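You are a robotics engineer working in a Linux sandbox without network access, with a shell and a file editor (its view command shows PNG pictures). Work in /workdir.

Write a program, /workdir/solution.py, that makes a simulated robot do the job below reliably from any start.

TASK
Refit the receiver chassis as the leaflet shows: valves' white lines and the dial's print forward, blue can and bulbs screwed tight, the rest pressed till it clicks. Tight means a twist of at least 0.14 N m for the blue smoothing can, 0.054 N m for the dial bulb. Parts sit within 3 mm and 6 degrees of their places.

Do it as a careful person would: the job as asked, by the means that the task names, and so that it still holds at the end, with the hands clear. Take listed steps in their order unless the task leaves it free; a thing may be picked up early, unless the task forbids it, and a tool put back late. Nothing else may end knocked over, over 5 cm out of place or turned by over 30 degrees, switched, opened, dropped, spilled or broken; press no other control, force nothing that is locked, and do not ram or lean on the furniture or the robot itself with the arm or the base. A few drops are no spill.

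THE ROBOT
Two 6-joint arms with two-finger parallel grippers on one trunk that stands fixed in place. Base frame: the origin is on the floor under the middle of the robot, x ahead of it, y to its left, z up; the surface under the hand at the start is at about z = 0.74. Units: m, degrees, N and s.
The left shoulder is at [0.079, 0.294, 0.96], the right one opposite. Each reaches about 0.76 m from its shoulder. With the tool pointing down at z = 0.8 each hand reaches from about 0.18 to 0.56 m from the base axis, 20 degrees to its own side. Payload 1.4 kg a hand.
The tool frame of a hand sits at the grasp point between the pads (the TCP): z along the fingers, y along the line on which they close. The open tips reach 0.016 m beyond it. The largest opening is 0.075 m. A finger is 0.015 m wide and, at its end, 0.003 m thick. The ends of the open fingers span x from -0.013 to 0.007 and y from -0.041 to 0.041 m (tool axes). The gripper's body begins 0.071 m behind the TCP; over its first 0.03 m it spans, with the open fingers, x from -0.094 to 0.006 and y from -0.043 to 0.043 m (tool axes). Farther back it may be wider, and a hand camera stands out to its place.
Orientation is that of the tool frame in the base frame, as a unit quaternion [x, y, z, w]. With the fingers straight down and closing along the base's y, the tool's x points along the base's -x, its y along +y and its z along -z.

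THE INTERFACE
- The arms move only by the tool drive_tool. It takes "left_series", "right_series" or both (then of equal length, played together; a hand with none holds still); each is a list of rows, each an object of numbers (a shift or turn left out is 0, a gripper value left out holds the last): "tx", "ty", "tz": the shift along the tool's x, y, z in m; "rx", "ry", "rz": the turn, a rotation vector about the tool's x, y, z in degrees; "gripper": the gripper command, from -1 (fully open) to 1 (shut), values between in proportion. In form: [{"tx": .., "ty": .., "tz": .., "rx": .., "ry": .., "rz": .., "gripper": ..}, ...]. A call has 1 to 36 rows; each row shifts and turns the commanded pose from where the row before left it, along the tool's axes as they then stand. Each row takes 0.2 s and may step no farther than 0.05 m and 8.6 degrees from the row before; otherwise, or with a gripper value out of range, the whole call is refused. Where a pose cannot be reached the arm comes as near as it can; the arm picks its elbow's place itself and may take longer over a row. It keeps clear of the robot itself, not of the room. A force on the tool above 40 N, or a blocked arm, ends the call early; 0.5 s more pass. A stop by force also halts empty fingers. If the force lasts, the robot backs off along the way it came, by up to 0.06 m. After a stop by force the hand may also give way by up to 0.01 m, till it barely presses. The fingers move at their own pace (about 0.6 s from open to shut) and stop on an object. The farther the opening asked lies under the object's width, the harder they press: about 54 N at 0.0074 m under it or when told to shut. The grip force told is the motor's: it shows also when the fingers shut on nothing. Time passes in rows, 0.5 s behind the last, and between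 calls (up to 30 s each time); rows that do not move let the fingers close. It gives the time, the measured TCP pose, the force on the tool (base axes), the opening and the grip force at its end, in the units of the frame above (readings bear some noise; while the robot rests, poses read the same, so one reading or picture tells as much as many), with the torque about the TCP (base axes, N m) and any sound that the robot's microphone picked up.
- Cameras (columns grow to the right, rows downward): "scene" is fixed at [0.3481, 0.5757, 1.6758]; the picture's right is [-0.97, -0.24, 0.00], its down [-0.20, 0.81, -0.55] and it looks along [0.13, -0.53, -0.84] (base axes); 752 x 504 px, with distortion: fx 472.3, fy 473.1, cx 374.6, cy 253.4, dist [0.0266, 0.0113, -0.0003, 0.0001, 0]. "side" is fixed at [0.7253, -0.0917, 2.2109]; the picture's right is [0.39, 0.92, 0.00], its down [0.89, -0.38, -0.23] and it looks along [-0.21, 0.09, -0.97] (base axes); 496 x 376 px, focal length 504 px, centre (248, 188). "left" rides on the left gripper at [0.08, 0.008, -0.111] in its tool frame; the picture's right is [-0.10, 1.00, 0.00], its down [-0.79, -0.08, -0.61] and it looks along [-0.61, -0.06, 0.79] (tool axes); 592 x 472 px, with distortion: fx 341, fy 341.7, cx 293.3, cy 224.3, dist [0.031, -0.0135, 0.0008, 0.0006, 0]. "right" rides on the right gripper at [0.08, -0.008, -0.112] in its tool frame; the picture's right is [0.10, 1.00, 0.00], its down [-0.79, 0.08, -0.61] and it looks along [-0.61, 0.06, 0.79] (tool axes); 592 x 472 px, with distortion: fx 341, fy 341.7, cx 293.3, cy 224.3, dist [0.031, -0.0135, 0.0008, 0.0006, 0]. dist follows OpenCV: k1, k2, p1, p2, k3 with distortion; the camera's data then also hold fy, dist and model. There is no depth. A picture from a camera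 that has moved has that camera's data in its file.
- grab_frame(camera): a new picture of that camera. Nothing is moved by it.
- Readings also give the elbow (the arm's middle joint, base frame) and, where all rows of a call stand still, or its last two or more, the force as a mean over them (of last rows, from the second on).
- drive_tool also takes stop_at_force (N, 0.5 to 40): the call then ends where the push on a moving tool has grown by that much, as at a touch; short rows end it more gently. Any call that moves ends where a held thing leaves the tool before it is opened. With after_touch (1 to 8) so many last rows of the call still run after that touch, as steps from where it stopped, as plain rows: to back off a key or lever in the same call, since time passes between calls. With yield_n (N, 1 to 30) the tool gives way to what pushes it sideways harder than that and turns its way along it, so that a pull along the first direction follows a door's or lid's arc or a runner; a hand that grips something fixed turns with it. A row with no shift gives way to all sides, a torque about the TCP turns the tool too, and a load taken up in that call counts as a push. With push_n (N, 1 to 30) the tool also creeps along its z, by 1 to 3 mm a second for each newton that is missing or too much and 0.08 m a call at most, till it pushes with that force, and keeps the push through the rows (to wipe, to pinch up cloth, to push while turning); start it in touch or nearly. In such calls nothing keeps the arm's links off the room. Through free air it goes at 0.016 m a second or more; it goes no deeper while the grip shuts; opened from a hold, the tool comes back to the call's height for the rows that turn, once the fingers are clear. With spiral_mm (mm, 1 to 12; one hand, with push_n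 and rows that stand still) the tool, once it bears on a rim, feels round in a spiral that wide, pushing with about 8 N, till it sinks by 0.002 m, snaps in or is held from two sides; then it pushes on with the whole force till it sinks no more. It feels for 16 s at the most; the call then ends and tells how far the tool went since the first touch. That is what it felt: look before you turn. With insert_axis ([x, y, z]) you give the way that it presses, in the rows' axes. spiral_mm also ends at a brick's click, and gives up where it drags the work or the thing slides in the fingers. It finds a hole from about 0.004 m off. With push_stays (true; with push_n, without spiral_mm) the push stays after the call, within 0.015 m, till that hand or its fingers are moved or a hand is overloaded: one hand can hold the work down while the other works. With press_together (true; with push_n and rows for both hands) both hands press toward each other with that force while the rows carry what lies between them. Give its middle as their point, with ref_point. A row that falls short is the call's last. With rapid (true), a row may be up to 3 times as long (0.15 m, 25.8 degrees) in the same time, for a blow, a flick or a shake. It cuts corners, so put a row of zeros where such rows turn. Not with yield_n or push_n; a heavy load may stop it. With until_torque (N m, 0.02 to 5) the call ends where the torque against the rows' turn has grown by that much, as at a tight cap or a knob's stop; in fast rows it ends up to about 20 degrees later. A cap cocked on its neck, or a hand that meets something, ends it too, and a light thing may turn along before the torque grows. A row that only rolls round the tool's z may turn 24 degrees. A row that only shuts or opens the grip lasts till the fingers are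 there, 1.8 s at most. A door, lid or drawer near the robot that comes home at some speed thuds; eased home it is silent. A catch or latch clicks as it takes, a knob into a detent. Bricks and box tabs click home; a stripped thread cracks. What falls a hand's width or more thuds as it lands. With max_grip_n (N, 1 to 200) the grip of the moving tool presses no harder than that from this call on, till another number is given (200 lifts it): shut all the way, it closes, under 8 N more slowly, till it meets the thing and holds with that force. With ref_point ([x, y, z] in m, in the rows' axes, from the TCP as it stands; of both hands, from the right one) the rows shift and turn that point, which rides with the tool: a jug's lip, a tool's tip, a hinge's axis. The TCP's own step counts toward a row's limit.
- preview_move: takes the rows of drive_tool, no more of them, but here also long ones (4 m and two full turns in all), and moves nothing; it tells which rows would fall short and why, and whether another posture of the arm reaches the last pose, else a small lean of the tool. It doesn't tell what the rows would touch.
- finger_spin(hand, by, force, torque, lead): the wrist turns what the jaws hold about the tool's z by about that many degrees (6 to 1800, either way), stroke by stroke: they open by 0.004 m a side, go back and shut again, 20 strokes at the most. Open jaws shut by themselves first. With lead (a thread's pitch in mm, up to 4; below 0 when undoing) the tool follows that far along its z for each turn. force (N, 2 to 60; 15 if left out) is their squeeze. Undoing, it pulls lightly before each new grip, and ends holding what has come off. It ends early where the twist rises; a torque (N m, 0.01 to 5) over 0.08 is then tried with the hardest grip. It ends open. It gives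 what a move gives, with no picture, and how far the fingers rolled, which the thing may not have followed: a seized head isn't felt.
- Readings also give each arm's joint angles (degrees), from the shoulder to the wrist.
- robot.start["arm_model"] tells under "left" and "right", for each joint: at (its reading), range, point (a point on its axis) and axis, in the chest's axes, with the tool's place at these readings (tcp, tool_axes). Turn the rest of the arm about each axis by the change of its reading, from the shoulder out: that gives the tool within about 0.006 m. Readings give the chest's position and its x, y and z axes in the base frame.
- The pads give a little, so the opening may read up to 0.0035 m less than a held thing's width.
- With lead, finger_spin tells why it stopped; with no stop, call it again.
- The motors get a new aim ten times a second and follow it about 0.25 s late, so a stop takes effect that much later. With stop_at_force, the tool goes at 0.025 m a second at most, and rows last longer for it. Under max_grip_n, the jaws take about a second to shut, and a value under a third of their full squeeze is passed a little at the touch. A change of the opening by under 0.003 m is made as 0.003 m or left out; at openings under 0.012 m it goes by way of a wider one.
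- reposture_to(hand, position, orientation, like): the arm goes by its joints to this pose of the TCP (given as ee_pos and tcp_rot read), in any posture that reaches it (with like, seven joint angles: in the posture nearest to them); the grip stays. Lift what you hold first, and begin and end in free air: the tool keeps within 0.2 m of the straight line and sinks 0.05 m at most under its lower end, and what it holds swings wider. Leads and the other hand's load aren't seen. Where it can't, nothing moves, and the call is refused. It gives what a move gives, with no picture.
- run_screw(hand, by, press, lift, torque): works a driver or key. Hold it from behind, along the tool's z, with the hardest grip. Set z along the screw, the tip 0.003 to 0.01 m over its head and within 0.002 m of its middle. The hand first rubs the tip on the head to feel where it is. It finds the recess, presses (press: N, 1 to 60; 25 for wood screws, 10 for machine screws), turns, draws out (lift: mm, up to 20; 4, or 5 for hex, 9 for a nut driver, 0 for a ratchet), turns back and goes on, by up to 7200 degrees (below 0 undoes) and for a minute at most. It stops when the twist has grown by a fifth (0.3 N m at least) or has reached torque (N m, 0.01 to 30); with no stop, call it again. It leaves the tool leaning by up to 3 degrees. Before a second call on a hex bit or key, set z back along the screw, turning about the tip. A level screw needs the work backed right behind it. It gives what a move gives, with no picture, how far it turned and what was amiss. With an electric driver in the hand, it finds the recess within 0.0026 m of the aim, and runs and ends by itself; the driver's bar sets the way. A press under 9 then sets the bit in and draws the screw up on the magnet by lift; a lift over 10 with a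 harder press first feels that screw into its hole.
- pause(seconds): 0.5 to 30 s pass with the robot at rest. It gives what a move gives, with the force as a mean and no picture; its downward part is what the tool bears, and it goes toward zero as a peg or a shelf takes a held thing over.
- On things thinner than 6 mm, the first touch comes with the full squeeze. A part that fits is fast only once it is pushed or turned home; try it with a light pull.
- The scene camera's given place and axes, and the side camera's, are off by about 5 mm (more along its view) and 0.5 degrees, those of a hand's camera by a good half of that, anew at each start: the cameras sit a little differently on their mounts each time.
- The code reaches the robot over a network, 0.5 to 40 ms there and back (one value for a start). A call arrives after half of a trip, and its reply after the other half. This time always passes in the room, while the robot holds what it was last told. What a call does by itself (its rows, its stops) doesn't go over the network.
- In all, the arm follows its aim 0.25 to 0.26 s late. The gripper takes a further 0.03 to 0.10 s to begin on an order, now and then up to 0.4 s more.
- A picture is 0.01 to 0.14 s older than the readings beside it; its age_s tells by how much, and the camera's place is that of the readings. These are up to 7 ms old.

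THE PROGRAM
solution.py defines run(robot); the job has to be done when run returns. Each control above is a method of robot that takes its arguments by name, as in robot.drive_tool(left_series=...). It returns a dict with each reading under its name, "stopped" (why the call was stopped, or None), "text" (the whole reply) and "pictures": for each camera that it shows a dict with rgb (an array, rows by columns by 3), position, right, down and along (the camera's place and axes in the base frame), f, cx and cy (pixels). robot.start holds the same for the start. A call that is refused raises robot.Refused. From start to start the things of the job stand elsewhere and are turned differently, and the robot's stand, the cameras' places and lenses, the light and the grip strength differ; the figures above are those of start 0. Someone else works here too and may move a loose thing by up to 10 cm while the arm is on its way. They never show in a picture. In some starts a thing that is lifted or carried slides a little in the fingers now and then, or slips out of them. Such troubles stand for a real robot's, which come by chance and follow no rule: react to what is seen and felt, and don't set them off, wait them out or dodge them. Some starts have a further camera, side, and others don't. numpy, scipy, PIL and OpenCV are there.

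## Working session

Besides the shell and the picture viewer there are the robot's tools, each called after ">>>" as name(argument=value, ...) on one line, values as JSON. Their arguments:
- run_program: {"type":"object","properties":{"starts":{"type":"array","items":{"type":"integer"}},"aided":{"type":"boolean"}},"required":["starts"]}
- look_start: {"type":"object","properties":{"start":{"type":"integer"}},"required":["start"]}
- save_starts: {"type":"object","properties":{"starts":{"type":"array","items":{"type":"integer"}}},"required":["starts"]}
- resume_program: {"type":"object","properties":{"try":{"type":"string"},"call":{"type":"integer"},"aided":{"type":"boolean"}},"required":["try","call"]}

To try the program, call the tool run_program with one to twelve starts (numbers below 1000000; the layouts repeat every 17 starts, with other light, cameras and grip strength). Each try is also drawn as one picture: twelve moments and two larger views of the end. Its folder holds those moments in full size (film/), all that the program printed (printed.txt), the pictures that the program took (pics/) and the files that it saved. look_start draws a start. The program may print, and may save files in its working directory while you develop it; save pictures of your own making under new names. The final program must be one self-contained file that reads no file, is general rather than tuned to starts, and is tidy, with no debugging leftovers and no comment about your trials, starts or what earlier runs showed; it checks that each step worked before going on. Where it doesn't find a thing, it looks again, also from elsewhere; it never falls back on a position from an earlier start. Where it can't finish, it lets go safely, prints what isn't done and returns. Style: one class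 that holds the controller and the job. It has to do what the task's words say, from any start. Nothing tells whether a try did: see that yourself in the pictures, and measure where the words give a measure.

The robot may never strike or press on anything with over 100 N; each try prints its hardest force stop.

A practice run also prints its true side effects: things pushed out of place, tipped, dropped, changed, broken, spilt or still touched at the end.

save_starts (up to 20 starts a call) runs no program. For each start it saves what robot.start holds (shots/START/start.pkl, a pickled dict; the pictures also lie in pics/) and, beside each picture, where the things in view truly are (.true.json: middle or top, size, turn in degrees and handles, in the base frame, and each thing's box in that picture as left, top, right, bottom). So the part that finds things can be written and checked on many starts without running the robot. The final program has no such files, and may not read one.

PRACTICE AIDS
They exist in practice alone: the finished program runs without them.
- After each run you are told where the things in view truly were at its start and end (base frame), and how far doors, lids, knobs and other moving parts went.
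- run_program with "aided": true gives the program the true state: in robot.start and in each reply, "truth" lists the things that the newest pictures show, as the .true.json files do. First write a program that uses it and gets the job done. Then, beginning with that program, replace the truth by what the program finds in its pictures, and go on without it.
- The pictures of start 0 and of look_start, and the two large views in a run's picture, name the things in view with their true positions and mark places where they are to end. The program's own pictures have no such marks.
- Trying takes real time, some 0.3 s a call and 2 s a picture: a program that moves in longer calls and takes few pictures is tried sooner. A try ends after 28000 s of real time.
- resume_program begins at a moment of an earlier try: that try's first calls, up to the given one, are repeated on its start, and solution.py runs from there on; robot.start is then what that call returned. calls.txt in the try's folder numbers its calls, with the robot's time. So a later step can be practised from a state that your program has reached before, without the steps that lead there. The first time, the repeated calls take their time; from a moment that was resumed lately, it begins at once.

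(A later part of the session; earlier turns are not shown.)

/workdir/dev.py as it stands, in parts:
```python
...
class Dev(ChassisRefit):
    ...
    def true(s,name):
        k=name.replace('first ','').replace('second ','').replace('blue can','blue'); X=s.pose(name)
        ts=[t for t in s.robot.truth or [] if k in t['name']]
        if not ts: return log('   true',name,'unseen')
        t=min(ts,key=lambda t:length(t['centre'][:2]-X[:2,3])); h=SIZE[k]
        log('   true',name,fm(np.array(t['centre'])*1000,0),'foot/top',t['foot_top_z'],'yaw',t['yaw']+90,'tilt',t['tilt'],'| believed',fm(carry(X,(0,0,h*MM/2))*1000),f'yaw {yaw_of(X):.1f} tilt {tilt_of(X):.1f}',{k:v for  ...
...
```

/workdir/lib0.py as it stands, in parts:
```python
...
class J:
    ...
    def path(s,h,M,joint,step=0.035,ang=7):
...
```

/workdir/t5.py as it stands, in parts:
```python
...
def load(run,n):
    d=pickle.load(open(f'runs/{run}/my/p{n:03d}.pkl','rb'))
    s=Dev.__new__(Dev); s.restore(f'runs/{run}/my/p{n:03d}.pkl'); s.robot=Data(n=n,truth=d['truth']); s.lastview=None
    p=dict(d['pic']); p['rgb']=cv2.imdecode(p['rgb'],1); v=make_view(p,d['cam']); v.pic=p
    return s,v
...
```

```bash
cd /workdir && cat src/d_move.py src/e_plan.py src/f_work.py
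```

```text
    # ------------------------------------------------------------ moving

    def take(self, reply, hands=HANDS):
        """Take in new readings. The farther a hand has moved, the less is known of its play."""
        self.reply = reply
        for hand in hands:
            arm = self.arms[hand]
            moved = as_six(inv(arm.read) @ reading(reply, hand))
            arm.read, arm.gap = reading(reply, hand), reply[hand + "_finger_gap"]
            arm.joints = np.array(reply[hand + "_joint angles"])[arm.real]
            kept = np.exp(-length(moved[:3]) / 0.04 - length(moved[3:]) / 0.3)
            arm.droop, arm.doubt = arm.droop * kept ** 0.15, 1 - (1 - arm.doubt) * kept ** 0.3
            node = self.nodes[hand + " hand"]
            node.local = nudge(kept * as_six(node.local))
            self.cov[node.slot] *= kept
            self.cov[:, node.slot] *= kept
            self.loosen(hand + " hand", PLAY * np.sqrt(1.2 - kept ** 2))
            for side, name in zip(FINGERS, fingers_of(hand)):
                self.add(name, hand + " hand", level((0, side * arm.gap / 2, 0)), FINGERS[side])

    def aim_for(self, hand, pose):
        """What to ask of the motors for the hand truly to be at this pose."""
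        arm = self.arms[hand]
        wanted = pose @ inv(self.nodes[hand + " flange"].local @ self.nodes[hand + " hand"].local)
        aim = wanted @ inv(self.true_tool(hand, arm.read, arm.joints)) @ arm.read
        for _ in range(3):
            aim = wanted @ inv(self.true_tool(hand, aim, solve_arm(arm, aim)[0])) @ aim
        return aim @ nudge(arm.droop)

    def drive(self, hand, aims, gap=None, **options):
        """Send the arm through these motor poses, one row each."""
        arm = self.arms[hand]
        aims = [aim for a, b in zip([arm.aim] + aims, aims) for aim in straight(a, b, 0.048, 8.4)]
        for first in range(0, len(aims), 36):
            rows, last = [], arm.aim
            for aim in aims[first:first + 36]:
                step = as_six(inv(last) @ aim) / np.repeat([1, DEG], 3)
                rows.append(dict(zip(("tx", "ty", "tz", "rx", "ry", "rz"), step.tolist())))
                if gap is not None:
                    rows[-1]["gripper"] = float(np.clip(1 - 2 * gap / 0.075, -1, 1))
                last = aim
            self.take(self.robot.drive_tool(**{hand + "_series": rows}, **options), [hand])
            arm.aim = last
            if self.reply["stopped"] or "out of reach" in self.reply["text"]:
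                arm.aim, arm.astray = arm.read, True
                break
        return self.reply

    def move(self, hand, pose, gap=None, step=0.012):
        """Bring the hand straight to a true pose in free air, and learn how far it droops there."""
        arm = self.arms[hand]
        self.drive(hand, shaken(arm, straight(arm.aim, self.aim_for(hand, pose), step, 3)), gap)
        self.note_droop(hand)

    def note_droop(self, hand):
        arm = self.arms[hand]
        if arm.aim is arm.read:
            return
        if arm.astray:  # a call that was cut short leaves the command only roughly known
            arm.aim, arm.astray = arm.read @ nudge(arm.droop), False
        elif apart(arm.read, arm.aim)[0] < 16:
            arm.droop = arm.droop + arm.doubt * (as_six(inv(arm.read) @ arm.aim) - arm.droop)
            arm.doubt = 0.5

    def set_gap(self, hand, gap, force=200):
        return self.drive(hand, [self.arms[hand].aim], gap, max_grip_n=force)

    def obstacles(self, but=()):
        return [(node.shape, inv(self.pose(name))) for name, node in self.nodes.items()
                if len(node.shape) and name not in but and not (node.parent or "").startswith(HANDS)]

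    def carried_points(self, hand, gap):
        points, held = hand_points(gap), self.arms[hand].holds
        if held:
            points = np.vstack([points, carry(self.nodes[held].local, outline_points(PARTS[held].shape, 6))])
        return points

    def travel(self, hand, pose, gap=None, settle=False):
        """Go to a true pose through free air, by the lowest way that keeps clear of all things."""
        arm = self.arms[hand]
        obstacles = self.obstacles()
        points = self.carried_points(hand, max(arm.gap, gap or 0))
        goal = self.aim_for(hand, pose)

        def room(aims):
            true = [self.true_tool(hand, aim, solve_arm(arm, aim)[0]) for aim in aims]
            return np.array([clearance(obstacles, carry(tool, points)) for tool in true])

        best = None
        for rise in (None, 0.0, 0.02, 0.04, 0.07, 0.1, 0.13, 0.16):
            ends = [arm.aim, goal]
            if rise is not None:
                ends = [raised(arm, end, max(arm.aim[2, 3], goal[2, 3]) + rise) for end in ends]
            legs = [(straight, arm.aim, ends[0]), (partial(swung, arm), *ends), (straight, ends[1], goal)]
            way = [arm.aim] + [aim for make, a, b in legs for aim in make(a, b, 0.012, 5)]
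            free = room(way)
            walked = np.cumsum([0] + [length(b[:3, 3] - a[:3, 3]) for a, b in zip(way, way[1:])])
            wanted = np.minimum(np.minimum(free[0] + 0.2 * walked, free[-1] + 0.2 * (walked[-1] - walked)), 0.022)
            spare = (free - wanted).min()
            if best is None or spare > best[0]:
                best = spare, legs
            if spare > -0.003:
                break
        aims = []
        for (make, a, b), step in zip(best[1], (0.02, 0.035, 0.02)):
            if length(as_six(inv(a) @ b)) > 1e-4:
                aims += make(a, b, step) + [b]
        self.drive(hand, aims[:-1] + (shaken(arm, [goal]) if settle else []), gap)
        if settle:
            self.note_droop(hand)

    def park(self, hand):
        side = 1 if hand == "left" else -1
        self.travel(hand, frame(leaning(0, 15), (0.26, side * 0.31, 0.98)))

    # ------------------------------------------------------------ looking

    def picture(self, camera):
        view = make_view(self.robot.grab_frame(camera=camera)["pictures"][camera], camera)
        if camera in HANDS:
            self.arms[camera].read = view.pose @ inv(self.arms[camera].mount)
        return view

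    def standing(self):
        """The things that are on the bench, not in a hand."""
        return [name for name, node in self.nodes.items()
                if len(node.shape) and not (node.parent or "").startswith(HANDS)]

    def update(self, view, names, least=0.3, **options):
        """Fit the things to the picture and believe the result if it is good."""
        fit = self.fit(view, names, **options)
        if fit is None or fit.score < least:
            return None
        self.adopt(fit)
        return fit

    def look(self, hand):
        view = self.picture(hand)
        held = self.arms[hand].holds
        self.update(view, fingers_of(hand), 0.45)
        view.bench = self.update(view, self.standing(), 0.42)
        if view.bench is None:
            self.loosen(hand + " hand", 3 * PLAY)
            view.bench = self.update(view, self.standing())
        view.held = self.update(view, [held]) if held else None
        return view


    # ------------------------------------------------------------ choosing a grasp

    def seat(self, name, yaw=0.0, height=None):
        """Where a part belongs, or that place at another height over the chassis' foot (mm)."""
        x, y, z = PARTS[name].seat
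        return self.pose("chassis") @ level(np.array([x, y, z if height is None else height]) * MM, yaw)

    def ease(self, hand, pose, rise, points, obstacles):
        """How well the hand can work from this pose up: 1 with reach and room to spare, below 0 not."""
        arm = self.arms[hand]
        if solve_arm(arm, pose)[1] < -10:
            return -2
        aim = self.aim_for(hand, pose)
        reach = min(solve_arm(arm, shifted(aim, UP * up))[1] for up in (0, rise)) / 7
        return reach if reach < 0 else min(reach, clearance(obstacles, carry(pose, points), 0.009) / 0.009)

    def plan(self, name):
        """The most upright hold on a part that suits both where it stands and where it goes."""
        spec, hand = PARTS[name], PARTS[name].hand
        points, obstacles = hand_points((spec.width + 14) * MM), self.obstacles(but=[name])
        source, goal = self.pose(name), self.seat(name)
        turns = np.array(spec.turns)
        best = None
        for lean, height in itertools.product(range(0, 70, 5), spec.grips):
            if best and best.worth > 1 - lean / 150:
                break
            holds = [hold_on(spec, lean, turn, height) for turn in turns]
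            worth = []
            for place, rise in ((source, 0.03), (goal, (spec.rim - spec.seat[2] + 10) * MM)):
                out = place[:3, 3] - self.arms[hand].points[0]
                aside = np.abs(wrap(turns + yaw_of(place) - np.arctan2(out[1], out[0]) / DEG))
                worth.append(np.array([self.ease(hand, place @ hold, rise, points, obstacles) if off < 115 else -2
                                       for hold, off in zip(holds, aside)]) - aside / 900)
            sweep = 0
            if spec.twist:  # the hand also has to go on clockwise from where it sets the part in
                spans = [np.min([np.roll(worth[1], k) for k in range(n + 1)], 0) - 2.5 / n for n in range(4, 25)]
                sweep = 4 + int(np.argmax(np.max(spans, 1)))
                worth = [worth[0] - 2.5 / sweep, spans[sweep - 4]]
            take, put = (np.minimum(*worth).argmax(),) * 2 if spec.keyed else np.argmax(worth, 1)
            total = min(worth[0][take], worth[1][put]) - lean / 150
            if best is None or total > best.worth:
                best = Data(worth=total, hold=holds[take], yaw=turns[put] - turns[take], sweep=7.5 * sweep,
                            lean=lean, turn=turns[put])
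        return best

    # ------------------------------------------------------------ handling a part

    def pick(self, name, grasp):
        spec, hand = PARTS[name], PARTS[name].hand
        self.travel(hand, shifted(self.pose(name) @ grasp.hold, UP * 0.045), (spec.width + 14) * MM, settle=True)
        self.look(hand)
        for _ in range(3):
            self.move(hand, self.pose(name) @ grasp.hold)
            self.look(hand)
            if apart(self.pose(hand + " hand"), self.pose(name) @ grasp.hold)[0] < 2:
                break
        self.grip(name)
        self.move(hand, shifted(self.pose(hand + " hand"), UP * 0.025), step=0.005)
        self.look(hand)

    def grip(self, name, force=200):
        spec, hand = PARTS[name], PARTS[name].hand
        self.set_gap(hand, 0, force)
        local = inv(self.pose(hand + " hand")) @ self.pose(name)
        local[1, 3] = 0
        self.add(name, hand + " hand", local, spec.shape, (1, 1, 1, 1.5, 1.5, 0))
        self.arms[hand].holds = name

    def release(self, name):
        spec, hand = PARTS[name], PARTS[name].hand
        self.add(name, "chassis", inv(self.pose("chassis")) @ self.pose(name), spec.shape, (1, 1, 1, 1, 1, 0))
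        self.arms[hand].holds = None
        self.set_gap(hand, (spec.width + 14) * MM)

    def carrying(self, name, pose):
        """The hand's pose that puts the held part at this pose."""
        return pose @ inv(self.nodes[name].local)

    def off_seat(self, name):
        """Where a part's foot is against its place, in mm along the chassis' axes."""
        return carry(inv(self.seat(name)), self.pose(name)[:3, 3]) / MM

    def line_up(self, name, yaw, height, aside):
        """Bring the held part's foot over its place, at this height."""
        hand = PARTS[name].hand
        for allowed in (0.7, 0.9, 1.2, 1.5, 2):
            self.move(hand, self.carrying(name, self.seat(name, 0, height) @ level(np.r_[aside, 0] * MM, yaw)))
            self.look(hand)
            if length(self.off_seat(name)[:2] - aside) < allowed:
                break

    def height_of(self, name):
        return PARTS[name].seat[2] + self.off_seat(name)[2]

    def pushes(self, name, base, forces):
        """The aims that make the hand, standing at the motor pose base, push its part straight down."""
        foot = (base @ self.nodes[name].local)[:3, 3]
        return [loaded(self.arms[PARTS[name].hand], base, -UP * force, foot) for force in forces]

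    def enter(self, name, yaw):
        """Set the held part into its opening with a light push."""
        spec, hand = PARTS[name], PARTS[name].hand
        arm, aside = self.arms[hand], np.zeros(2)
        for _ in range(6):
            self.line_up(name, yaw, spec.rim + 4, aside)
            base = shifted(arm.aim, -UP * (self.height_of(name) - spec.rim + 3) * MM)
            self.drive(hand, straight(arm.aim, base, 0.002) + [base] + shaken(arm, self.pushes(name, base, (0.5, 1, 2, 3))))
            self.look(hand)
            if self.height_of(name) < spec.rim - 1.2:
                return True
            aside = aside - 0.6 * self.off_seat(name)[:2]
        return False

    def press(self, name, yaw):
        """Push the held part straight down, in ever firmer strokes, till it clicks."""
        hand = PARTS[name].hand
        base = self.aim_for(hand, self.carrying(name, self.seat(name, yaw)))
        for peak in (12, 18, 24, 30, 35):
            forces = np.r_[np.arange(3, peak, 3), [peak] * 3, np.arange(peak, 0, -3.5), 0.5]
            if "snap" in self.drive(hand, self.pushes(name, base, forces)).get("heard", ""):
                return True
        return False
```

```bash
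cd /workdir && cat dev.py x1.py x2.py lg.sh t5.py t7.py zo.py mont.py; ls runs shots shots/2 shots/2/pics; du -sh runs
```

```text
# development harness: logging, overlays, checkpoints.  exec'd after the sources.
import os,pickle,time,traceback,re
np.set_printoptions(precision=2,suppress=True,linewidth=200)
U6=np.repeat([MM,DEG],3)
def fm(x,n=1): return '['+' '.join(f'{v:.{n}f}' for v in np.ravel(x))+']'
def log(*a):
    with open('log.txt','a') as f: print(*a,file=f)
def diff(A,B): return fm(np.r_[(A[:3,3]-B[:3,3])*1000,rotvec(A[:3,:3]@B[:3,:3].T)/DEG])
STD=('stops so far','stopped','text','time','pictures','truth','chest position','chest axes','taken')
class Spy:
    def __init__(s,r): s.r=r; s.start=r.start; s.Refused=r.Refused; s.n=0; s.truth=r.start.get('truth'); s.pic=None
    def __getattr__(s,k):
        def f(**kw):
            try: r=getattr(s.r,k)(**kw)
            except s.Refused as e: log('REFUSED',k,e); raise
            s.n+=1
            if k=='grab_frame': s.truth=r.get('truth'); s.pic=r['pictures'][kw['camera']]
            return r
        return f
def overlay(t,v,names=None,sc=1.5):
    im=cv2.resize((255*(np.clip(v.image[:,:,::-1],0,255)/255)**.75).astype(np.uint8),None,fx=sc,fy=sc,interpolation=cv2.INTER_CUBIC)
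    ed=t.edges_of(v,names or [n for n,x in t.nodes.items() if len(x.shape)],spacing=4)
    if ed:
        off,sure=match_edges(v,ed,ed.pixels,3)
        for p,o,s in zip(ed.pixels,off,sure):
            cv2.circle(im,tuple(np.round(((p+.5)*sc-.5)*16).astype(int)),12,(0,255,0) if s>0 and abs(o)<1 else (255,0,255),-1,cv2.LINE_AA,4)
    return im[::-1,::-1].copy() if v.camera.startswith(HANDS) else im
class Dev(ChassisRefit):
    def __init__(s,robot,run=None,n=0):
        os.makedirs('my',exist_ok=True); s.lastview=None
        if run: s.robot=Spy(robot); s.resume(run,n)
        else: super().__init__(Spy(robot))
    def state(s):
        d={k:v for k,v in vars(s).items() if k not in('robot','lastview')}
        d['nodes']={n:Data(**{**vars(x),'shape':shape_key(x.shape)}) for n,x in s.nodes.items()}
        return d
    def restore(s,f):
        d=pickle.load(open(f,'rb')); d=d.get('state',d)
        for x in d['nodes'].values(): x.shape=all_shapes()[x.shape] if isinstance(x.shape,str) else x.shape
        vars(s).update(d)
    def mark(s,tag):
        s.flush(); pickle.dump(s.state(),open(f'my/ck{s.robot.n}.pkl','wb')); log(f'=== {tag} (call {s.robot.n})')
    def resume(s,run,n):
        s.restore(f'/workdir/runs/{run}/my/ck{n}.pkl'); s.robot.n=n
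    def flush(s):
        if s.lastview is not None:
            n,v=s.lastview; s.lastview=None
            if OVERLAYS: cv2.imwrite(f'my/o{n:03d}.jpg',overlay(s,v),[1,88])
    def drive(s,h,aims,gap=None,**o):
        s.flush(); r=super().drive(h,aims,gap,**o); a=s.arms[h]
        if not len(aims): return r
        ex={k:v for k,v in r.items() if k not in STD and not k.startswith(('left_','right_')) and 'allow a turn' not in k and 'stopped' not in k}
        log(f"{s.robot.n} {r['time']:.0f}s",h[0],len(aims),fm(a.read[:3,3]*1000),'err','z%.1f'%(a.read[2,3]*1000),diff(a.read,aims[-1]),'F',fm(r[h+'_contact_force'],0),fm(r[h+'_ft_torque'],2),'gap',round(a.gap*1000,1),r[h+'_gripper_force'],r['stopped'] or '',ex or '')
        with open('my/calls.pkl','ab') as f: pickle.dump(dict(n=s.robot.n,h=h,aim=aims[-1],read=a.read,joints=a.joints,F=r[h+'_contact_force'],M=r[h+'_ft_torque'],text=r['text']),f)
        return r
    def picture(s,c):
        s.flush(); v=super().picture(c); s.lastview=(s.robot.n,v)
        p=dict(s.robot.pic); p['rgb']=cv2.imencode('.png',p['rgb'])[1]
        pickle.dump(dict(state=s.state(),pic=p,cam=c,truth=s.robot.truth),open(f'my/p{s.robot.n:03d}.pkl','wb'))
        return v
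    def fit(s,v,names,*a,**k):
        f=super().fit(v,names,*a,**k)
        if 'finger' not in names[0] or not f or f.score<.5: log(f'   fit p{s.robot.n}',names[0] if len(names)<3 else 'many',f and f'{f.score:.2f} n={f.count:.0f}',' '.join(f'{n}:{e:.2f}' for n,e in f.each.items() if e<.35) if f and len(names)>2 else '')
        return f
    def true(s,name):
        k=name.replace('first ','').replace('second ','').replace('blue can','blue'); X=s.pose(name)
        ts=[t for t in s.robot.truth or [] if k in t['name']]
        if not ts: return log('   true',name,'unseen')
        t=min(ts,key=lambda t:length(t['centre'][:2]-X[:2,3])); h=SIZE[k]
        log('   true',name,fm(np.array(t['centre'])*1000,0),'foot/top',t['foot_top_z'],'yaw',t['yaw']+90,'tilt',t['tilt'],'| believed',fm(carry(X,(0,0,h*MM/2))*1000),f'yaw {yaw_of(X):.1f} tilt {tilt_of(X):.1f}',{k:v for k,v in t.items() if k not in('name','centre','size','yaw','tilt','foot_top_z','box')} or '')
    def from_truth(s,i):
        import json,glob
        T={}
        for f in glob.glob(f'/workdir/shots/{i%17}/pics/*.true.json'):
            for t in json.load(open(f))['things']: T[(t['name'],tuple(t['centre']))]=t
        X=lambda t:level(t['centre'][:2]+[t['foot_top_z'][0]],t['yaw']+90); W={}
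        get=lambda k:sorted([t for t in T.values() if k in t['name']],key=lambda t:-t['centre'][1])
        for n in PARTS: W[n]=X(get(n.replace('first ','').replace('second ','').replace('blue can','blue'))[-1 if 'second' in n else 0])
        S=(1,1,0,0,0,.5)
        s.add('chassis',None,X(get('chassis')[0])@level((.011,0,0)),CHASSIS,S)
        s.add('valve tray',None,level(np.r_[(W['red valve'][:2,3]+W['grey valve'][:2,3])/2,.74],yaw_of(W['tuning drum'])),TRAY,S)
        s.add('can tray',None,level(np.r_[(W['blue can'][:2,3]+W['voltage plug'][:2,3])/2,.74],yaw_of(W['blue can'])),TRAY,S)
        s.add('dial stand',None,shifted(W['dial glass'],-.006*UP),STAND,S)
        for n,p in PARTS.items():
            par=None if 'screen' in n else 'dial stand' if 'dial' in n else 'valve tray' if p.hand=='left' else 'can tray'
            s.add(n,par,inv(s.pose(par))@W[n],p.shape,(.6,.6,0,0,0,0))
SIZE={'gold valve':82,'red valve':82,'screen':62,'coil can':66,'black valve':86,'glass valve':92,'grey valve':74,'blue':70,'tuning drum':24,'voltage plug':25,'bulb':31,'dial glass':56}
OVERLAYS=True
def all_shapes():
    d={k:v for k,v in globals().items() if k.isupper() and isinstance(v,list) and v and isinstance(v[0],Data)}
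    d.update({n:p.shape for n,p in PARTS.items()}); d.update({f'f{k}':v for k,v in FINGERS.items()}); return d
def shape_key(sh):
    for k,v in all_shapes().items():
        if v is sh: return k
    return sh
def seat_err(s,n,yaw=0): log('SEAT',n,fm(np.r_[s.off_seat(n),as_six(inv(s.seat(n,yaw))@s.pose(n))[3:]/DEG]))
def xcal(s,h):
    k=1 if h=='left' else -1
    for x,y,z,yaw,lean in((.45,.2,.96,-15,10),(.48,.08,.92,-10,25)):
        s.travel(h,frame(leaning(k*yaw,lean),(x,k*y,z)),.075); s.look(h)
    s.park(h)
def xstart(s,n):
    h=PARTS[n].hand; o=HANDS[h=='left']
    if s.arms[o].read[0,3]>.3: s.park(o)
    s.mark(n); g=s.g=s.plan(n); log('PLAN',n,g.lean,g.turn,g.yaw,g.sweep,round(g.worth,2))
    s.pick(n,g); s.travel(h,s.carrying(n,s.seat(n,g.yaw,PARTS[n].rim+16)),settle=True); s.look(h); s.mark('hover'); log('ENTER',s.enter(n,g.yaw)); s.true(n); s.mark('lowered')
def xfit(s,n):
    h=PARTS[n].hand; xstart(s,n); g=s.g
    log('CLICK',s.press(n,g.yaw)); s.loosen(n,(1,1,1.5,1.5,1.5,0)); s.look(h)
    s.release(n); s.move(h,shifted(s.pose(h+' hand'),UP*.03)); s.look(h); seat_err(s,n,g.yaw); s.true(n)
_look=Dev.look
def look(s,h):
    v=_look(s,h); n=s.arms[h].holds
    if n and length(s.off_seat(n)[:2])<30: log('      off',fm(s.off_seat(n)),'h %.1f tilt %.1f'%(s.height_of(n),tilt_of(s.pose(n))),'fit',v.bench and round(v.bench.score,2),v.held and round(v.held.score,2))
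    return v
Dev.look=look
def xstroke(s,n,sweep,grip,push=2):
    h=PARTS[n].hand; a=s.arms[h]; g=s.g; z=42.5
    at=lambda y:s.aim_for(h,s.seat(n,y,z)@G)
    G=g.hold
    ys=np.linspace(g.yaw,g.yaw-sweep,int(sweep/7)+2)
    for part in np.array_split(ys,3):
        s.drive(h,[s.pushes(n,at(y),[push])[0] for y in part]); s.picture(h); s.true(n)
    s.release(n)
    s.drive(h,[at(y) for y in ys[::-1]]+shaken(a,[at(ys[0])])); s.note_droop(h)
    s.add(n,'chassis',inv(s.pose('chassis'))@s.seat(n,g.yaw,z),PARTS[n].shape,(.3,.3,1,.5,.5,0)); s.look(h)
    s.grip(n,grip); s.mark('regrip')
def run(robot):
    s=Dev(robot,'014_start2',113); h='right'; a=s.arms[h]; n='blue can'
    for i in range(3): xstroke(s,n,150,8)
    def turn(d):
        c=level((a.aim@s.nodes[n].local)[:3,3]); s.drive(h,[c@level((0,0,0),-u)@inv(c)@a.aim for u in np.linspace(0,d,int(abs(d)/2)+2)[1:]])
    for grip in (12,16,22,30,40,200):
        s.set_gap(h,0,grip); turn(14); s.picture(h); s.true(n)
#!/bin/bash
# lg.sh run from to width : log without fits
f=$(ls -d /workdir/runs/$1*)/log.txt
awk -v a=${2:-0} -v b=${3:-99999} '/^[0-9]+ [0-9]+s /{n=$1} n>=a&&n<=b' $f | grep -v "^   fit p" | sed -E 's/^([0-9]+) [0-9]+s ([lr] [0-9]+) \[[^]]*\] err/\1 \2/; s/foot.top //; s/believed //' | cut -c1-${4:-200}
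exec(open('core.py').read()); exec(open('dev.py').read()); exec(open('x1.py').read())
import sys
def load(run,n):
    d=pickle.load(open(f'runs/{run}/my/p{n:03d}.pkl','rb'))
    s=Dev.__new__(Dev); s.restore(f'runs/{run}/my/p{n:03d}.pkl'); s.robot=Data(n=n,truth=d['truth']); s.lastview=None
    p=dict(d['pic']); p['rgb']=cv2.imdecode(p['rgb'],1); v=make_view(p,d['cam']); v.pic=p
    return s,v
if __name__=='__main__':
  for n in (13,15,17,19,21,25,28):
    s,v=load('007_start2',n); a=s.arms['left']
    goal=s.pose('chassis')@level(np.r_[PARTS['gold valve'].seat[:2],60]*MM,0)@inv(s.nodes['gold valve'].local)
    print(n,fm(a.read[:3,3]*1000),fm(a.joints),fm(solve_arm(a,a.read)[0]),'goal',fm(solve_arm(a,s.aim_for('left',goal))[0]),v.pic.get('age_s'))
from t5 import *
os.chdir('/tmp')
for i in map(int,sys.argv[1:]):
    st=pickle.load(open(f'/workdir/shots/{i}/start.pkl','rb'))
    s=Dev(Data(start=st,Refused=Exception)); s.from_truth(i)
    for n in PARTS:
        t=time.time(); p=s.plan(n); print(i,n,f'ease {p.worth+p.lean/150:.2f} lean {p.lean} turn {p.turn} yaw {p.yaw} {time.time()-t:.1f}s')
        s.add(n,'chassis',inv(s.pose('chassis'))@s.seat(n),PARTS[n].shape)
# zo.py cols scale half overlay(0/1) run:n[:name] ... : crops around a part (upright), to v/m1.png
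from t5 import *
import glob
if os.path.exists('v/m1.png'): os.remove('v/m1.png')
cols,sc,half,ov=int(sys.argv[1]),float(sys.argv[2]),int(sys.argv[3]),int(sys.argv[4]); ims=[]
for a in sys.argv[5:]:
    r,n,*nm=a.split(':'); run=os.path.basename(glob.glob(f'runs/{r}*')[0]); n=min(k for k in (int(f[-7:-4]) for f in glob.glob(f'runs/{run}/my/p*.pkl')) if k>=int(n)); s,v=load(run,int(n))
    h=v.camera.split()[0]; nm=[k for k in s.nodes if k.startswith(nm[0].replace('_',' '))][0] if nm else s.arms[h].holds
    c=project(v,carry(inv(s.pose(v.camera))@s.pose(nm),s.nodes[nm].shape[-1].centre)) if nm else np.array([296.,200])
    if ov: im=cv2.imread(f'runs/{run}/my/o{int(n):03d}.jpg'); k=1.5
    else:
        im=(255*(v.pic['rgb'][:,:,::-1]/255)**.75).astype(np.uint8); k=1
        if h in HANDS: im=im[::-1,::-1]
    if h in HANDS: c=np.array(v.size.shape[::-1])-1-c
    M=np.array([[sc/k,0,(half-c[0])*sc],[0,sc/k,(half-c[1])*sc]]); im=cv2.warpAffine(np.ascontiguousarray(im),M,(int(2*half*sc),)*2,flags=cv2.INTER_CUBIC)
    cv2.putText(im,a,(3,14),0,.5,(0,255,255)); ims.append(im)
while len(ims)%cols: ims.append(0*ims[0])
cv2.imwrite('v/m1.png',np.vstack([np.hstack(ims[k:k+cols]) for k in range(0,len(ims),cols)]))
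import cv2,numpy as np,sys,glob
# usage: mont.py out cols scale rot files...
out,cols,sc,rot=sys.argv[1],int(sys.argv[2]),float(sys.argv[3]),int(sys.argv[4])
ims=[]
for f in sys.argv[5:]:
    crop=None
    if '@' in f: f,c=f.split('@'); crop=list(map(int,c.split(',')))
    im=cv2.imread(f)
    if crop: im=im[crop[1]:crop[3],crop[0]:crop[2]]
    if rot: im=im[::-1,::-1].copy()
    im=cv2.resize(im,None,fx=sc,fy=sc,interpolation=cv2.INTER_CUBIC if sc>1 else cv2.INTER_AREA)
    cv2.putText(im,f.split('/')[-1][:-4],(3,12),0,0.45,(0,255,255),1)
    ims.append(im)
H=max(i.shape[0] for i in ims);W=max(i.shape[1] for i in ims)
ims=[cv2.copyMakeBorder(i,0,H-i.shape[0],0,W-i.shape[1],0) for i in ims]
while len(ims)%cols: ims.append(np.zeros_like(ims[0]))
cv2.imwrite(out,np.vstack([np.hstack(ims[k:k+cols]) for k in range(0,len(ims),cols)]))
runs:
002_start2
003_start2
004_start2
005_start2
006_start2
007_start2
008_start2
009_start2
010_start2
011_start2
012_start2
013_start2
014_start2
015_start2
016_start2
017_start2

shots:
0
1
10
11
12
13
14
15
16
17
18
19
2
3
4
5
6
7
8
9

shots/2:
pics
start.pkl

shots/2/pics:
000_left.json
000_left.png
000_left.true.json
000_right.json
000_right.png
000_right.true.json
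000_scene.json
000_scene.png
000_scene.true.json
000_side.json
000_side.png
000_side.true.json
661M	runs
```

View /workdir/start0/pics/000_scene.png

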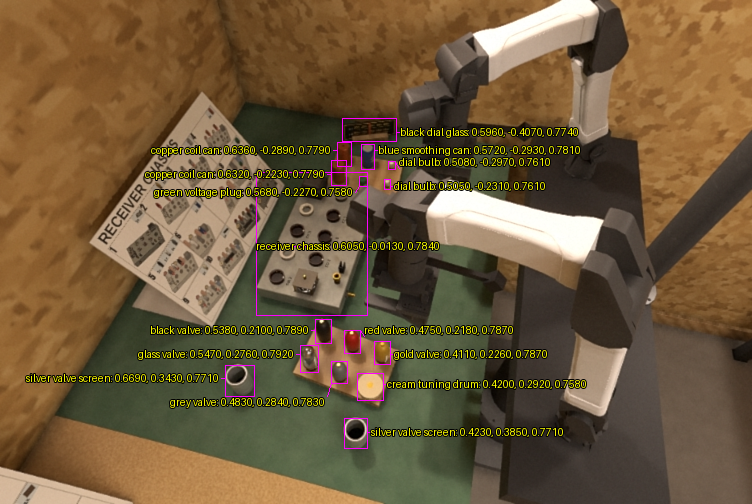

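```bash
cd /workdir && python mont.py v/m1.png 3 0.8 0 shots/{0,1,3,4,5,8}/pics/000_scene.png; python -c "
import json
d=json.load(open('shots/2/pics/000_scene.true.json'))
print({k:v for k,v in d.items() if k!='things'})
for t in d['things']: print(t)
" | cut -c1-260; df -h /workdir | tail -1
```

```text
{'time_s': 0.0}
{'name': 'receiver chassis', 'centre': [0.528, -0.003, 0.784], 'size': [0.324, 0.21, 0.088], 'yaw': -87.0, 'tilt': 0, 'foot_top_z': [0.74, 0.828], 'box': [287, 182, 432, 346]}
{'name': 'black dial glass', 'centre': [0.461, -0.401, 0.774], 'size': [0.15, 0.004, 0.056], 'yaw': -154.0, 'tilt': 0, 'foot_top_z': [0.746, 0.802], 'box': [423, 137, 482, 157]}
{'name': 'red valve', 'centre': [0.543, 0.222, 0.787], 'size': [0.031, 0.031, 0.082], 'yaw': -64.0, 'tilt': 0, 'foot_top_z': [0.746, 0.828], 'box': [303, 333, 321, 362]}
{'name': 'gold valve', 'centre': [0.479, 0.221, 0.787], 'size': [0.031, 0.031, 0.082], 'yaw': -124.0, 'tilt': 0, 'foot_top_z': [0.746, 0.828], 'box': [336, 345, 355, 374]}
{'name': 'grey valve', 'centre': [0.541, 0.288, 0.783], 'size': [0.031, 0.031, 0.074], 'yaw': -79.0, 'tilt': 0, 'foot_top_z': [0.746, 0.82], 'box': [287, 368, 306, 395]}
{'name': 'glass valve', 'centre': [0.605, 0.289, 0.792], 'size': [0.031, 0.031, 0.092], 'yaw': -104.0, 'tilt': 0, 'foot_top_z': [0.746, 0.838], 'box': [251, 349, 273, 383]}
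{'name': 'black valve', 'centre': [0.607, 0.223, 0.789], 'size': [0.031, 0.031, 0.086], 'yaw': -49.0, 'tilt': 0, 'foot_top_z': [0.746, 0.832], 'box': [270, 321, 289, 351]}
{'name': 'cream tuning drum', 'centre': [0.477, 0.287, 0.758], 'size': [0.05, 0.05, 0.024], 'yaw': -89.0, 'tilt': 0, 'foot_top_z': [0.746, 0.77], 'box': [316, 382, 346, 414]}
{'name': 'copper coil can', 'centre': [0.562, -0.226, 0.779], 'size': [0.034, 0.034, 0.066], 'yaw': -91.0, 'tilt': 0, 'foot_top_z': [0.746, 0.812], 'box': [382, 167, 398, 195]}
{'name': 'silver valve screen', 'centre': [0.453, 0.362, 0.771], 'size': [0.04, 0.04, 0.062], 'yaw': -93.0, 'tilt': 0, 'foot_top_z': [0.74, 0.802], 'box': [311, 423, 339, 461]}
{'name': 'copper coil can', 'centre': [0.561, -0.292, 0.779], 'size': [0.034, 0.034, 0.066], 'yaw': -91.0, 'tilt': 0, 'foot_top_z': [0.746, 0.812], 'box': [393, 149, 408, 177]}
{'name': 'silver valve screen', 'centre': [0.703, 0.371, 0.771], 'size': [0.04, 0.04, 0.062], 'yaw': -78.0, 'tilt': 0, 'foot_top_z': [0.74, 0.802], 'box': [172, 375, 206, 413]}
{'name': 'blue smoothing can', 'centre': [0.497, -0.291, 0.781], 'size': [0.032, 0.032, 0.07], 'yaw': -91.0, 'tilt': 0, 'foot_top_z': [0.746, 0.816], 'box': [419, 154, 435, 183]}
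{'name': 'green voltage plug', 'centre': [0.498, -0.225, 0.758], 'size': [0.022, 0.022, 0.025], 'yaw': -91.0, 'tilt': 0, 'foot_top_z': [0.746, 0.771], 'box': [411, 189, 421, 201]}
{'name': 'dial bulb', 'centre': [0.434, -0.223, 0.761], 'size': [0.015, 0.015, 0.031], 'yaw': -91.0, 'tilt': 0, 'foot_top_z': [0.746, 0.777], 'box': [439, 197, 446, 207]}
{'name': 'dial bulb', 'centre': [0.433, -0.289, 0.761], 'size': [0.015, 0.015, 0.031], 'yaw': -91.0, 'tilt': 0, 'foot_top_z': [0.746, 0.777], 'box': [449, 178, 455, 188]}
/dev/vda        252G  2.2G   80G   3% /
```

View /workdir/v/m1.png

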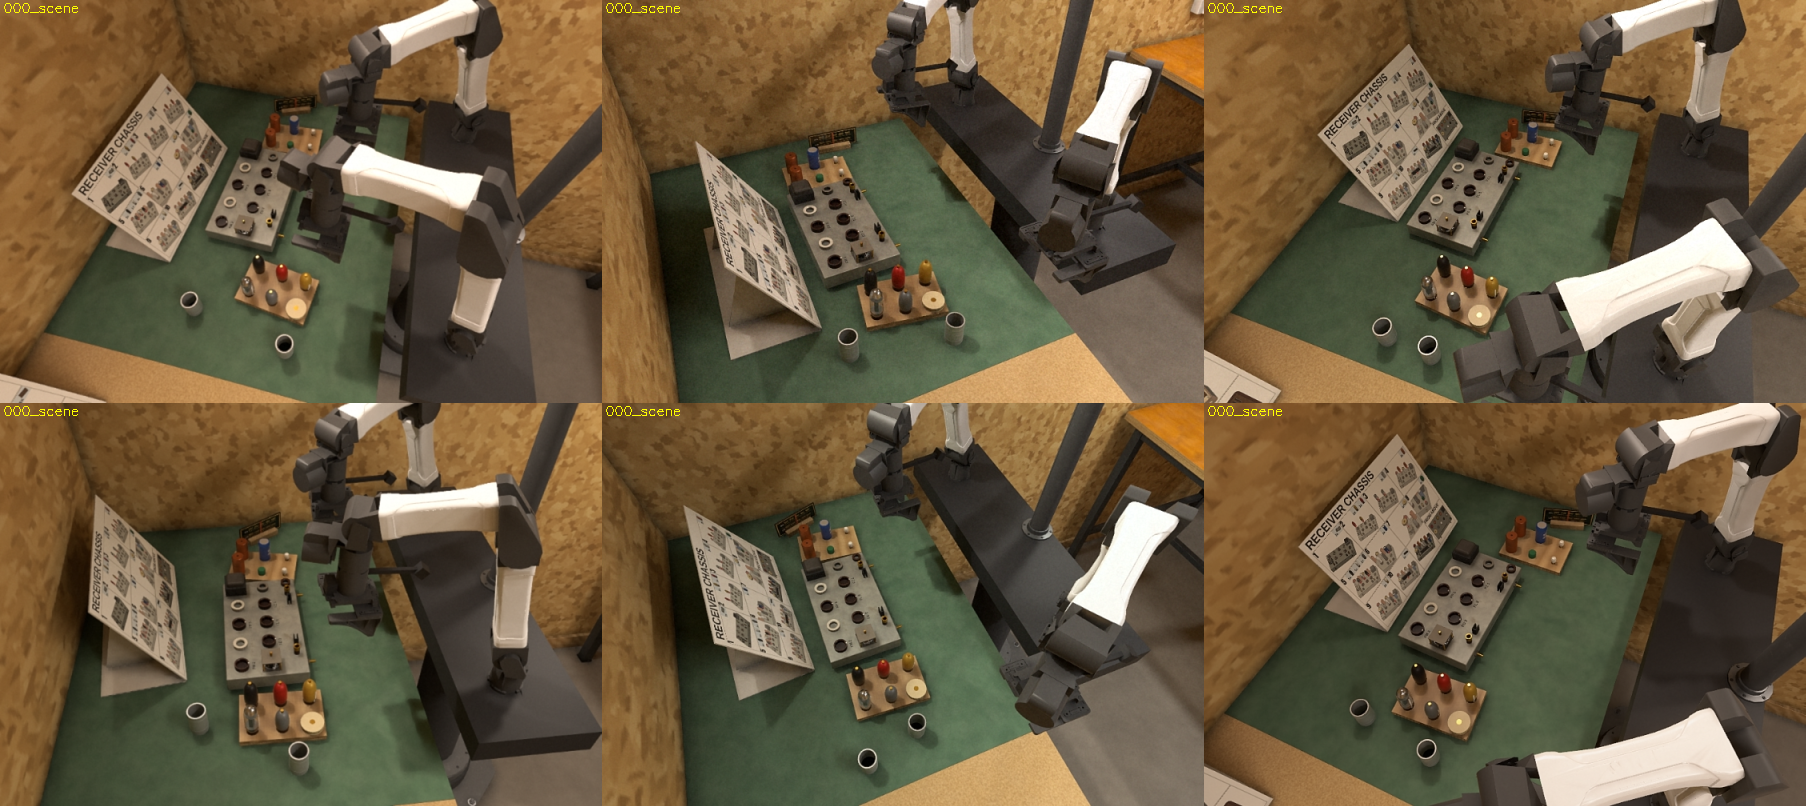

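```bash
cd /workdir && grep -h "===" runs/011*/log.txt runs/014*/log.txt runs/015*/log.txt | tr '\n' ' '; cat > t8.py <<'E'
from t5 import *
import glob
# list pictures with held parts
for run in sys.argv[1:]:
    run=os.path.basename(glob.glob(f'runs/{run}*')[0]); out=[]
    for f in sorted(glob.glob(f'runs/{run}/my/p*.pkl')):
        d=pickle.load(open(f,'rb')); a=d['state']['arms'].get(d['cam'])
        out.append((int(f[-7:-4]),a and a.holds))
    import itertools
    print(run,[(k,[n for n,_ in g]) for k,g in itertools.groupby(out,lambda x:x[1])])
E
python t8.py 009 010 011 012 013 014 015
```

```text
=== gold valve (call 11) === hover (call 24) === lowered (call 26) === red valve (call 37) === hover (call 58) === lowered (call 60) === first screen (call 69) === hover (call 90) === lowered (call 92) === second screen (call 100) === hover (call 121) === lowered (call 123) === first coil can (call 135) === hover (call 150) === lowered (call 152) === second coil can (call 163) === hover (call 184) === lowered (call 186) === black valve (call 196) === hover (call 211) === lowered (call 213) === glass valve (call 223) === hover (call 234) === lowered (call 236) === grey valve (call 245) === hover (call 262) === lowered (call 264) === blue can (call 274) === hover (call 295) === lowered (call 297) === tuning drum (call 11) === hover (call 20) === lowered (call 44) === blue can (call 51) === hover (call 60) === lowered (call 70) === regrip (call 77) === regrip (call 83) === regrip (call 89) === regrip (call 95) === regrip (call 101) === regrip (call 107) === regrip (call 113) === voltage plug (call 113) === hover (call 124) === lowered (call 128) === second bulb (call 137) === hover (call 146) === lowered (call 156) === regrip (call 163) === regrip (call 169) === regrip (call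 175) === regrip (call 181) === regrip (call 187) === regrip (call 193) === regrip (call 199) === dial glass (call 199) === hover (call 212) === lowered (call 220) 009_start2 []
010_start2 [('gold valve', [25, 27, 29, 31, 33, 35, 37, 39, 41, 43, 45, 47, 49, 51, 53, 55, 57, 59, 61, 63, 65, 67, 69, 71, 73, 75, 77, 79, 81, 83, 85, 87, 89, 91, 93, 95, 97, 99, 101, 103])]
011_start2 [(None, [3, 5, 8, 10, 13, 15, 17]), ('gold valve', [20, 22, 24, 26, 34]), (None, [37, 39, 41, 43, 45]), ('red valve', [48, 50, 52, 54, 56, 58, 60, 66]), (None, [69, 71, 73, 75, 77]), ('first screen', [80, 82, 84, 86, 88, 90, 92, 97]), (None, [100, 102, 104, 106, 108]), ('second screen', [111, 113, 115, 117, 119, 121, 123, 131]), (None, [134, 137, 139]), ('first coil can', [142, 144, 146, 148, 150, 152, 160]), (None, [163, 165, 167, 169, 171]), ('second coil can', [174, 176, 178, 180, 182, 184, 186, 192]), (None, [195, 198, 200, 202]), ('black valve', [205, 207, 209, 211, 213, 220]), (None, [223, 225, 227]), ('glass valve', [230, 232, 234, 236, 242]), (None, [245, 247, 249]), ('grey valve', [252, 254, 256, 258, 260, 262, 264, 270]), (None, [273, 276, 278, 280, 282]), ('blue can', [285, 287, 289, 291, 293, 295, 297])]
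012_start2 [('gold valve', [30, 32, 34, 44])]
013_start2 [('gold valve', [36])]
014_start2 [(None, [3, 5, 8, 10, 13, 15]), ('tuning drum', [18, 20, 22, 24, 26, 28, 30, 32, 34, 36, 38, 40, 42, 44, 47]), (None, [50, 53, 55]), ('blue can', [58, 60, 62, 64, 66, 68, 70, 73]), (None, [76]), ('blue can', [79]), (None, [82]), ('blue can', [85]), (None, [88]), ('blue can', [91]), (None, [94]), ('blue can', [97]), (None, [100]), ('blue can', [103]), (None, [106]), ('blue can', [109]), (None, [112]), ('blue can', [115, 117, 119]), ('voltage plug', [122, 124, 126, 128, 134]), (None, [137, 139, 141]), ('second bulb', [144, 146, 148, 150, 152, 154, 156, 159]), (None, [162]), ('second bulb', [165]), (None, [168]), ('second bulb', [171]), (None, [174]), ('second bulb', [177]), (None, [180]), ('second bulb', [183]), (None, [186]), ('second bulb', [189]), (None, [192]), ('second bulb', [195]), (None, [198]), ('second bulb', [201, 203, 205, 207]), ('dial glass', [210, 212, 214, 216, 218, 220, 226]), (None, [229])]
015_start2 [('dial glass', [222]), (None, [223]), ('dial glass', [226]), (None, [227]), ('dial glass', [230]), (None, [231]), ('dial glass', [234]), (None, [235]), ('dial glass', [238]), (None, [239])]
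```

```bash
cd /workdir && python zo.py 5 1.4 130 0 011:13:gold 011:39:red 011:198:black 011:225:glass 011:247:grey 011:20 011:48 011:205 011:230 011:252 011:26 011:60 011:213 011:236 011:264
```

```text
(no output)
```

View /workdir/v/m1.png

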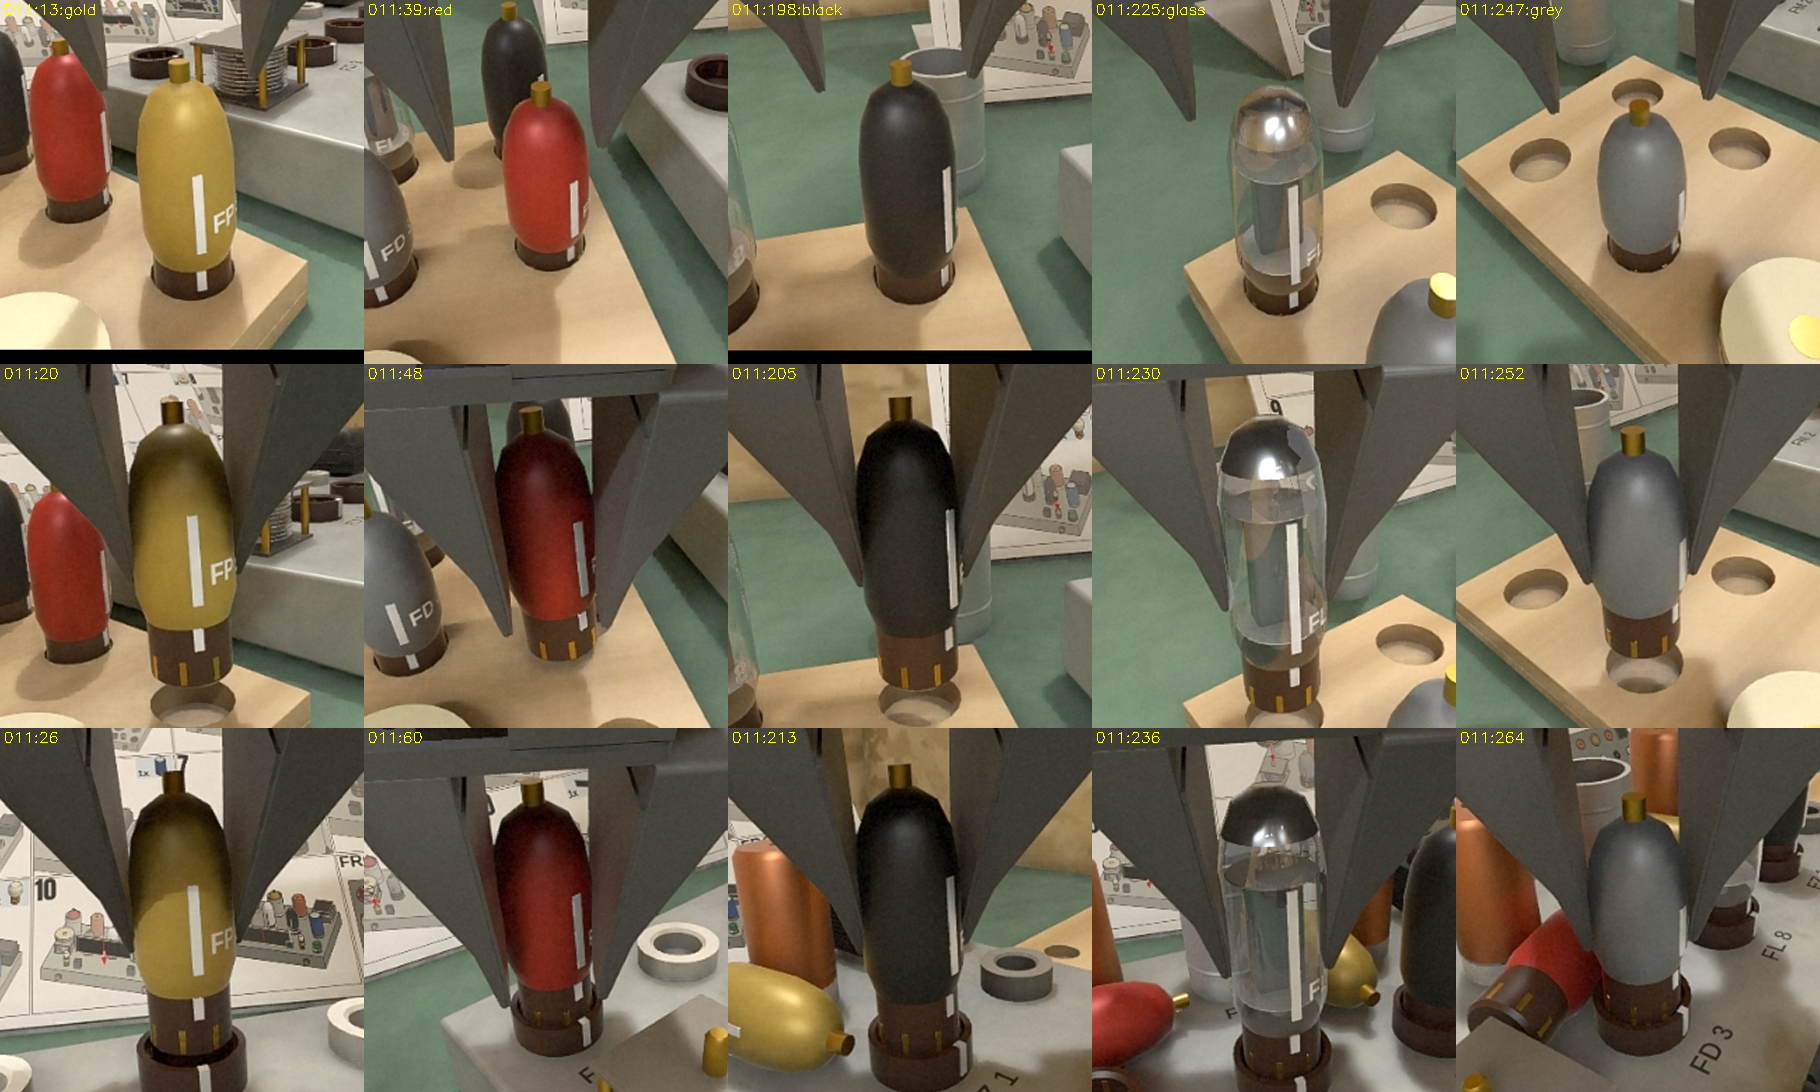

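```bash
cd /workdir && ./lg.sh 015 0 9999 170 | head -40; ls v; ls runs/002*/ runs/003*/ runs/002*/pics runs/003*/pics | head -60
```

```text
221 l 16 z840.1 [0.0 0.1 1.0 -0.0 -0.2 -0.1] F [-1 0 -0] [-0.06 -0.11 0.00] gap 74.9 0.1  
      off [-0.2 -2.1 4.1] h 46.1 tilt 2.0 fit 0.48 0.62
SEAT dial glass [0.6 -0.7 6.0 0.2 0.1 0.4]
   true dial glass [464 -7 816] [0.787, 0.844] yaw 2.0 tilt 1 | [464.8 -6.6 816.0] yaw 3.0 tilt 0.2 
224 r 2 z832.0 [1.1 3.8 1.8 0.1 -0.8 -0.0] F [1 0 0] [0.03 -0.01 0.04] gap 3.5 55.3  
225 r 2 z828.6 [3.2 3.2 2.1 0.1 -1.1 -0.1] F [6 5 -1] [-0.06 -0.02 0.02] gap 3.5 55.3  
      off [1.1 -1.7 0.7] h 42.7 tilt 1.7 fit 0.7 0.58
SEAT dial glass [0.6 -1.0 0.3 -0.7 0.1 0.3]
   true dial glass [464 -7 810] [0.782, 0.839] yaw 2.0 tilt 1 | [464.8 -6.5 810.3] yaw 2.9 tilt 0.7 
228 r 2 z827.7 [4.0 3.9 4.8 0.4 -1.4 -0.1] F [-7 -5 -1] [0.07 -0.08 0.04] gap 3.5 54.6  
229 r 2 z827.8 [5.0 6.1 8.6 0.8 -1.7 -0.1] F [-0 -1 2] [0.15 -0.04 0.07] gap 3.5 54.9  
      off [0.8 -0.9 0.2] h 42.2 tilt 2.1 fit 0.7 0.61
SEAT dial glass [0.4 -1.0 0.3 -0.9 0.4 0.3]
   true dial glass [464 -6 810] [0.782, 0.838] yaw 2.0 tilt 1 | [464.8 -6.3 810.3] yaw 2.9 tilt 1.0 
232 r 2 z827.7 [7.9 8.1 15.7 1.4 -2.6 -0.1] F [3 0 2] [0.21 -0.06 0.10] gap 3.5 55.1  {'right hand out of reach, approached as far as the arm can': 'row 1 (row 1: the arm
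233 r 2 z827.7 [10.9 10.1 22.8 2.0 -3.5 -0.1] F [2 1 2] [0.15 -0.03 0.08] gap 3.5 54.3  {'right hand out of reach, approached as far as the arm can': 'row 1 (row 1: the a
      off [0.6 -1.8 0.4] h 42.4 tilt 2.0 fit 0.7 0.61
SEAT dial glass [0.4 -1.0 0.3 -0.9 0.4 0.3]
   true dial glass [464 -6 810] [0.782, 0.838] yaw 2.0 tilt 1 | [464.7 -6.4 810.3] yaw 2.9 tilt 1.0 
236 r 2 z827.7 [13.8 12.3 29.8 2.6 -4.3 -0.1] F [3 0 2] [0.12 -0.04 0.12] gap 3.5 54.7  {'right hand out of reach, approached as far as the arm can': 'row 1 (row 1: the a
237 r 2 z827.7 [18.5 15.6 40.2 3.5 -5.6 -0.1] F [2 2 2] [0.17 -0.03 0.10] gap 3.5 54.9  {'right hand out of reach, approached as far as the arm can': 'row 1 (row 1: the a
      off [0.5 -1.3 0.4] h 42.4 tilt 2.0 fit 0.71 0.6
SEAT dial glass [0.4 -0.9 0.1 -0.6 0.4 0.2]
   true dial glass [464 -6 810] [0.782, 0.838] yaw 2.0 tilt 1 | [464.7 -6.4 810.1] yaw 2.8 tilt 0.7 
240 r 3 z827.7 [1.0 3.2 -2.5 -0.2 -0.4 -0.0] F [1 2 2] [0.11 -0.03 0.10] gap 3.5 54.8  {'right hand out of reach, approached as far as the arm can': 'row 1 (row 1: the ar
a.png
b.png
m1.png
o0.png
o107.png
o131.png
o20.png
sc0.png
sc12.png
sc6.png
runs/002_start2/:
calls.txt
film
film.png
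pics
printed.txt
solution.py

runs/002_start2/pics:
000_left.json
000_left.png
000_right.json
000_right.png
000_scene.json
000_scene.png
000_side.json
000_side.png
005_left.json
005_left.png
007_left.json
007_left.png
009_left.json
009_left.png
011_left.json
011_left.png
014_left.json
014_left.png
016_left.json
016_left.png
018_left.json
018_left.png
020_left.json
020_left.png
023_left.json
023_left.png
025_left.json
025_left.png
026_scene.json
026_scene.png

runs/003_start2/:
calls.txt
film
film.png
log.pkl
my
pics
printed.txt
solution.py
start.pkl

runs/003_start2/pics:
000_left.json
000_left.png
000_right.json
000_right.png
000_scene.json
000_scene.png
000_side.json
000_side.png
```

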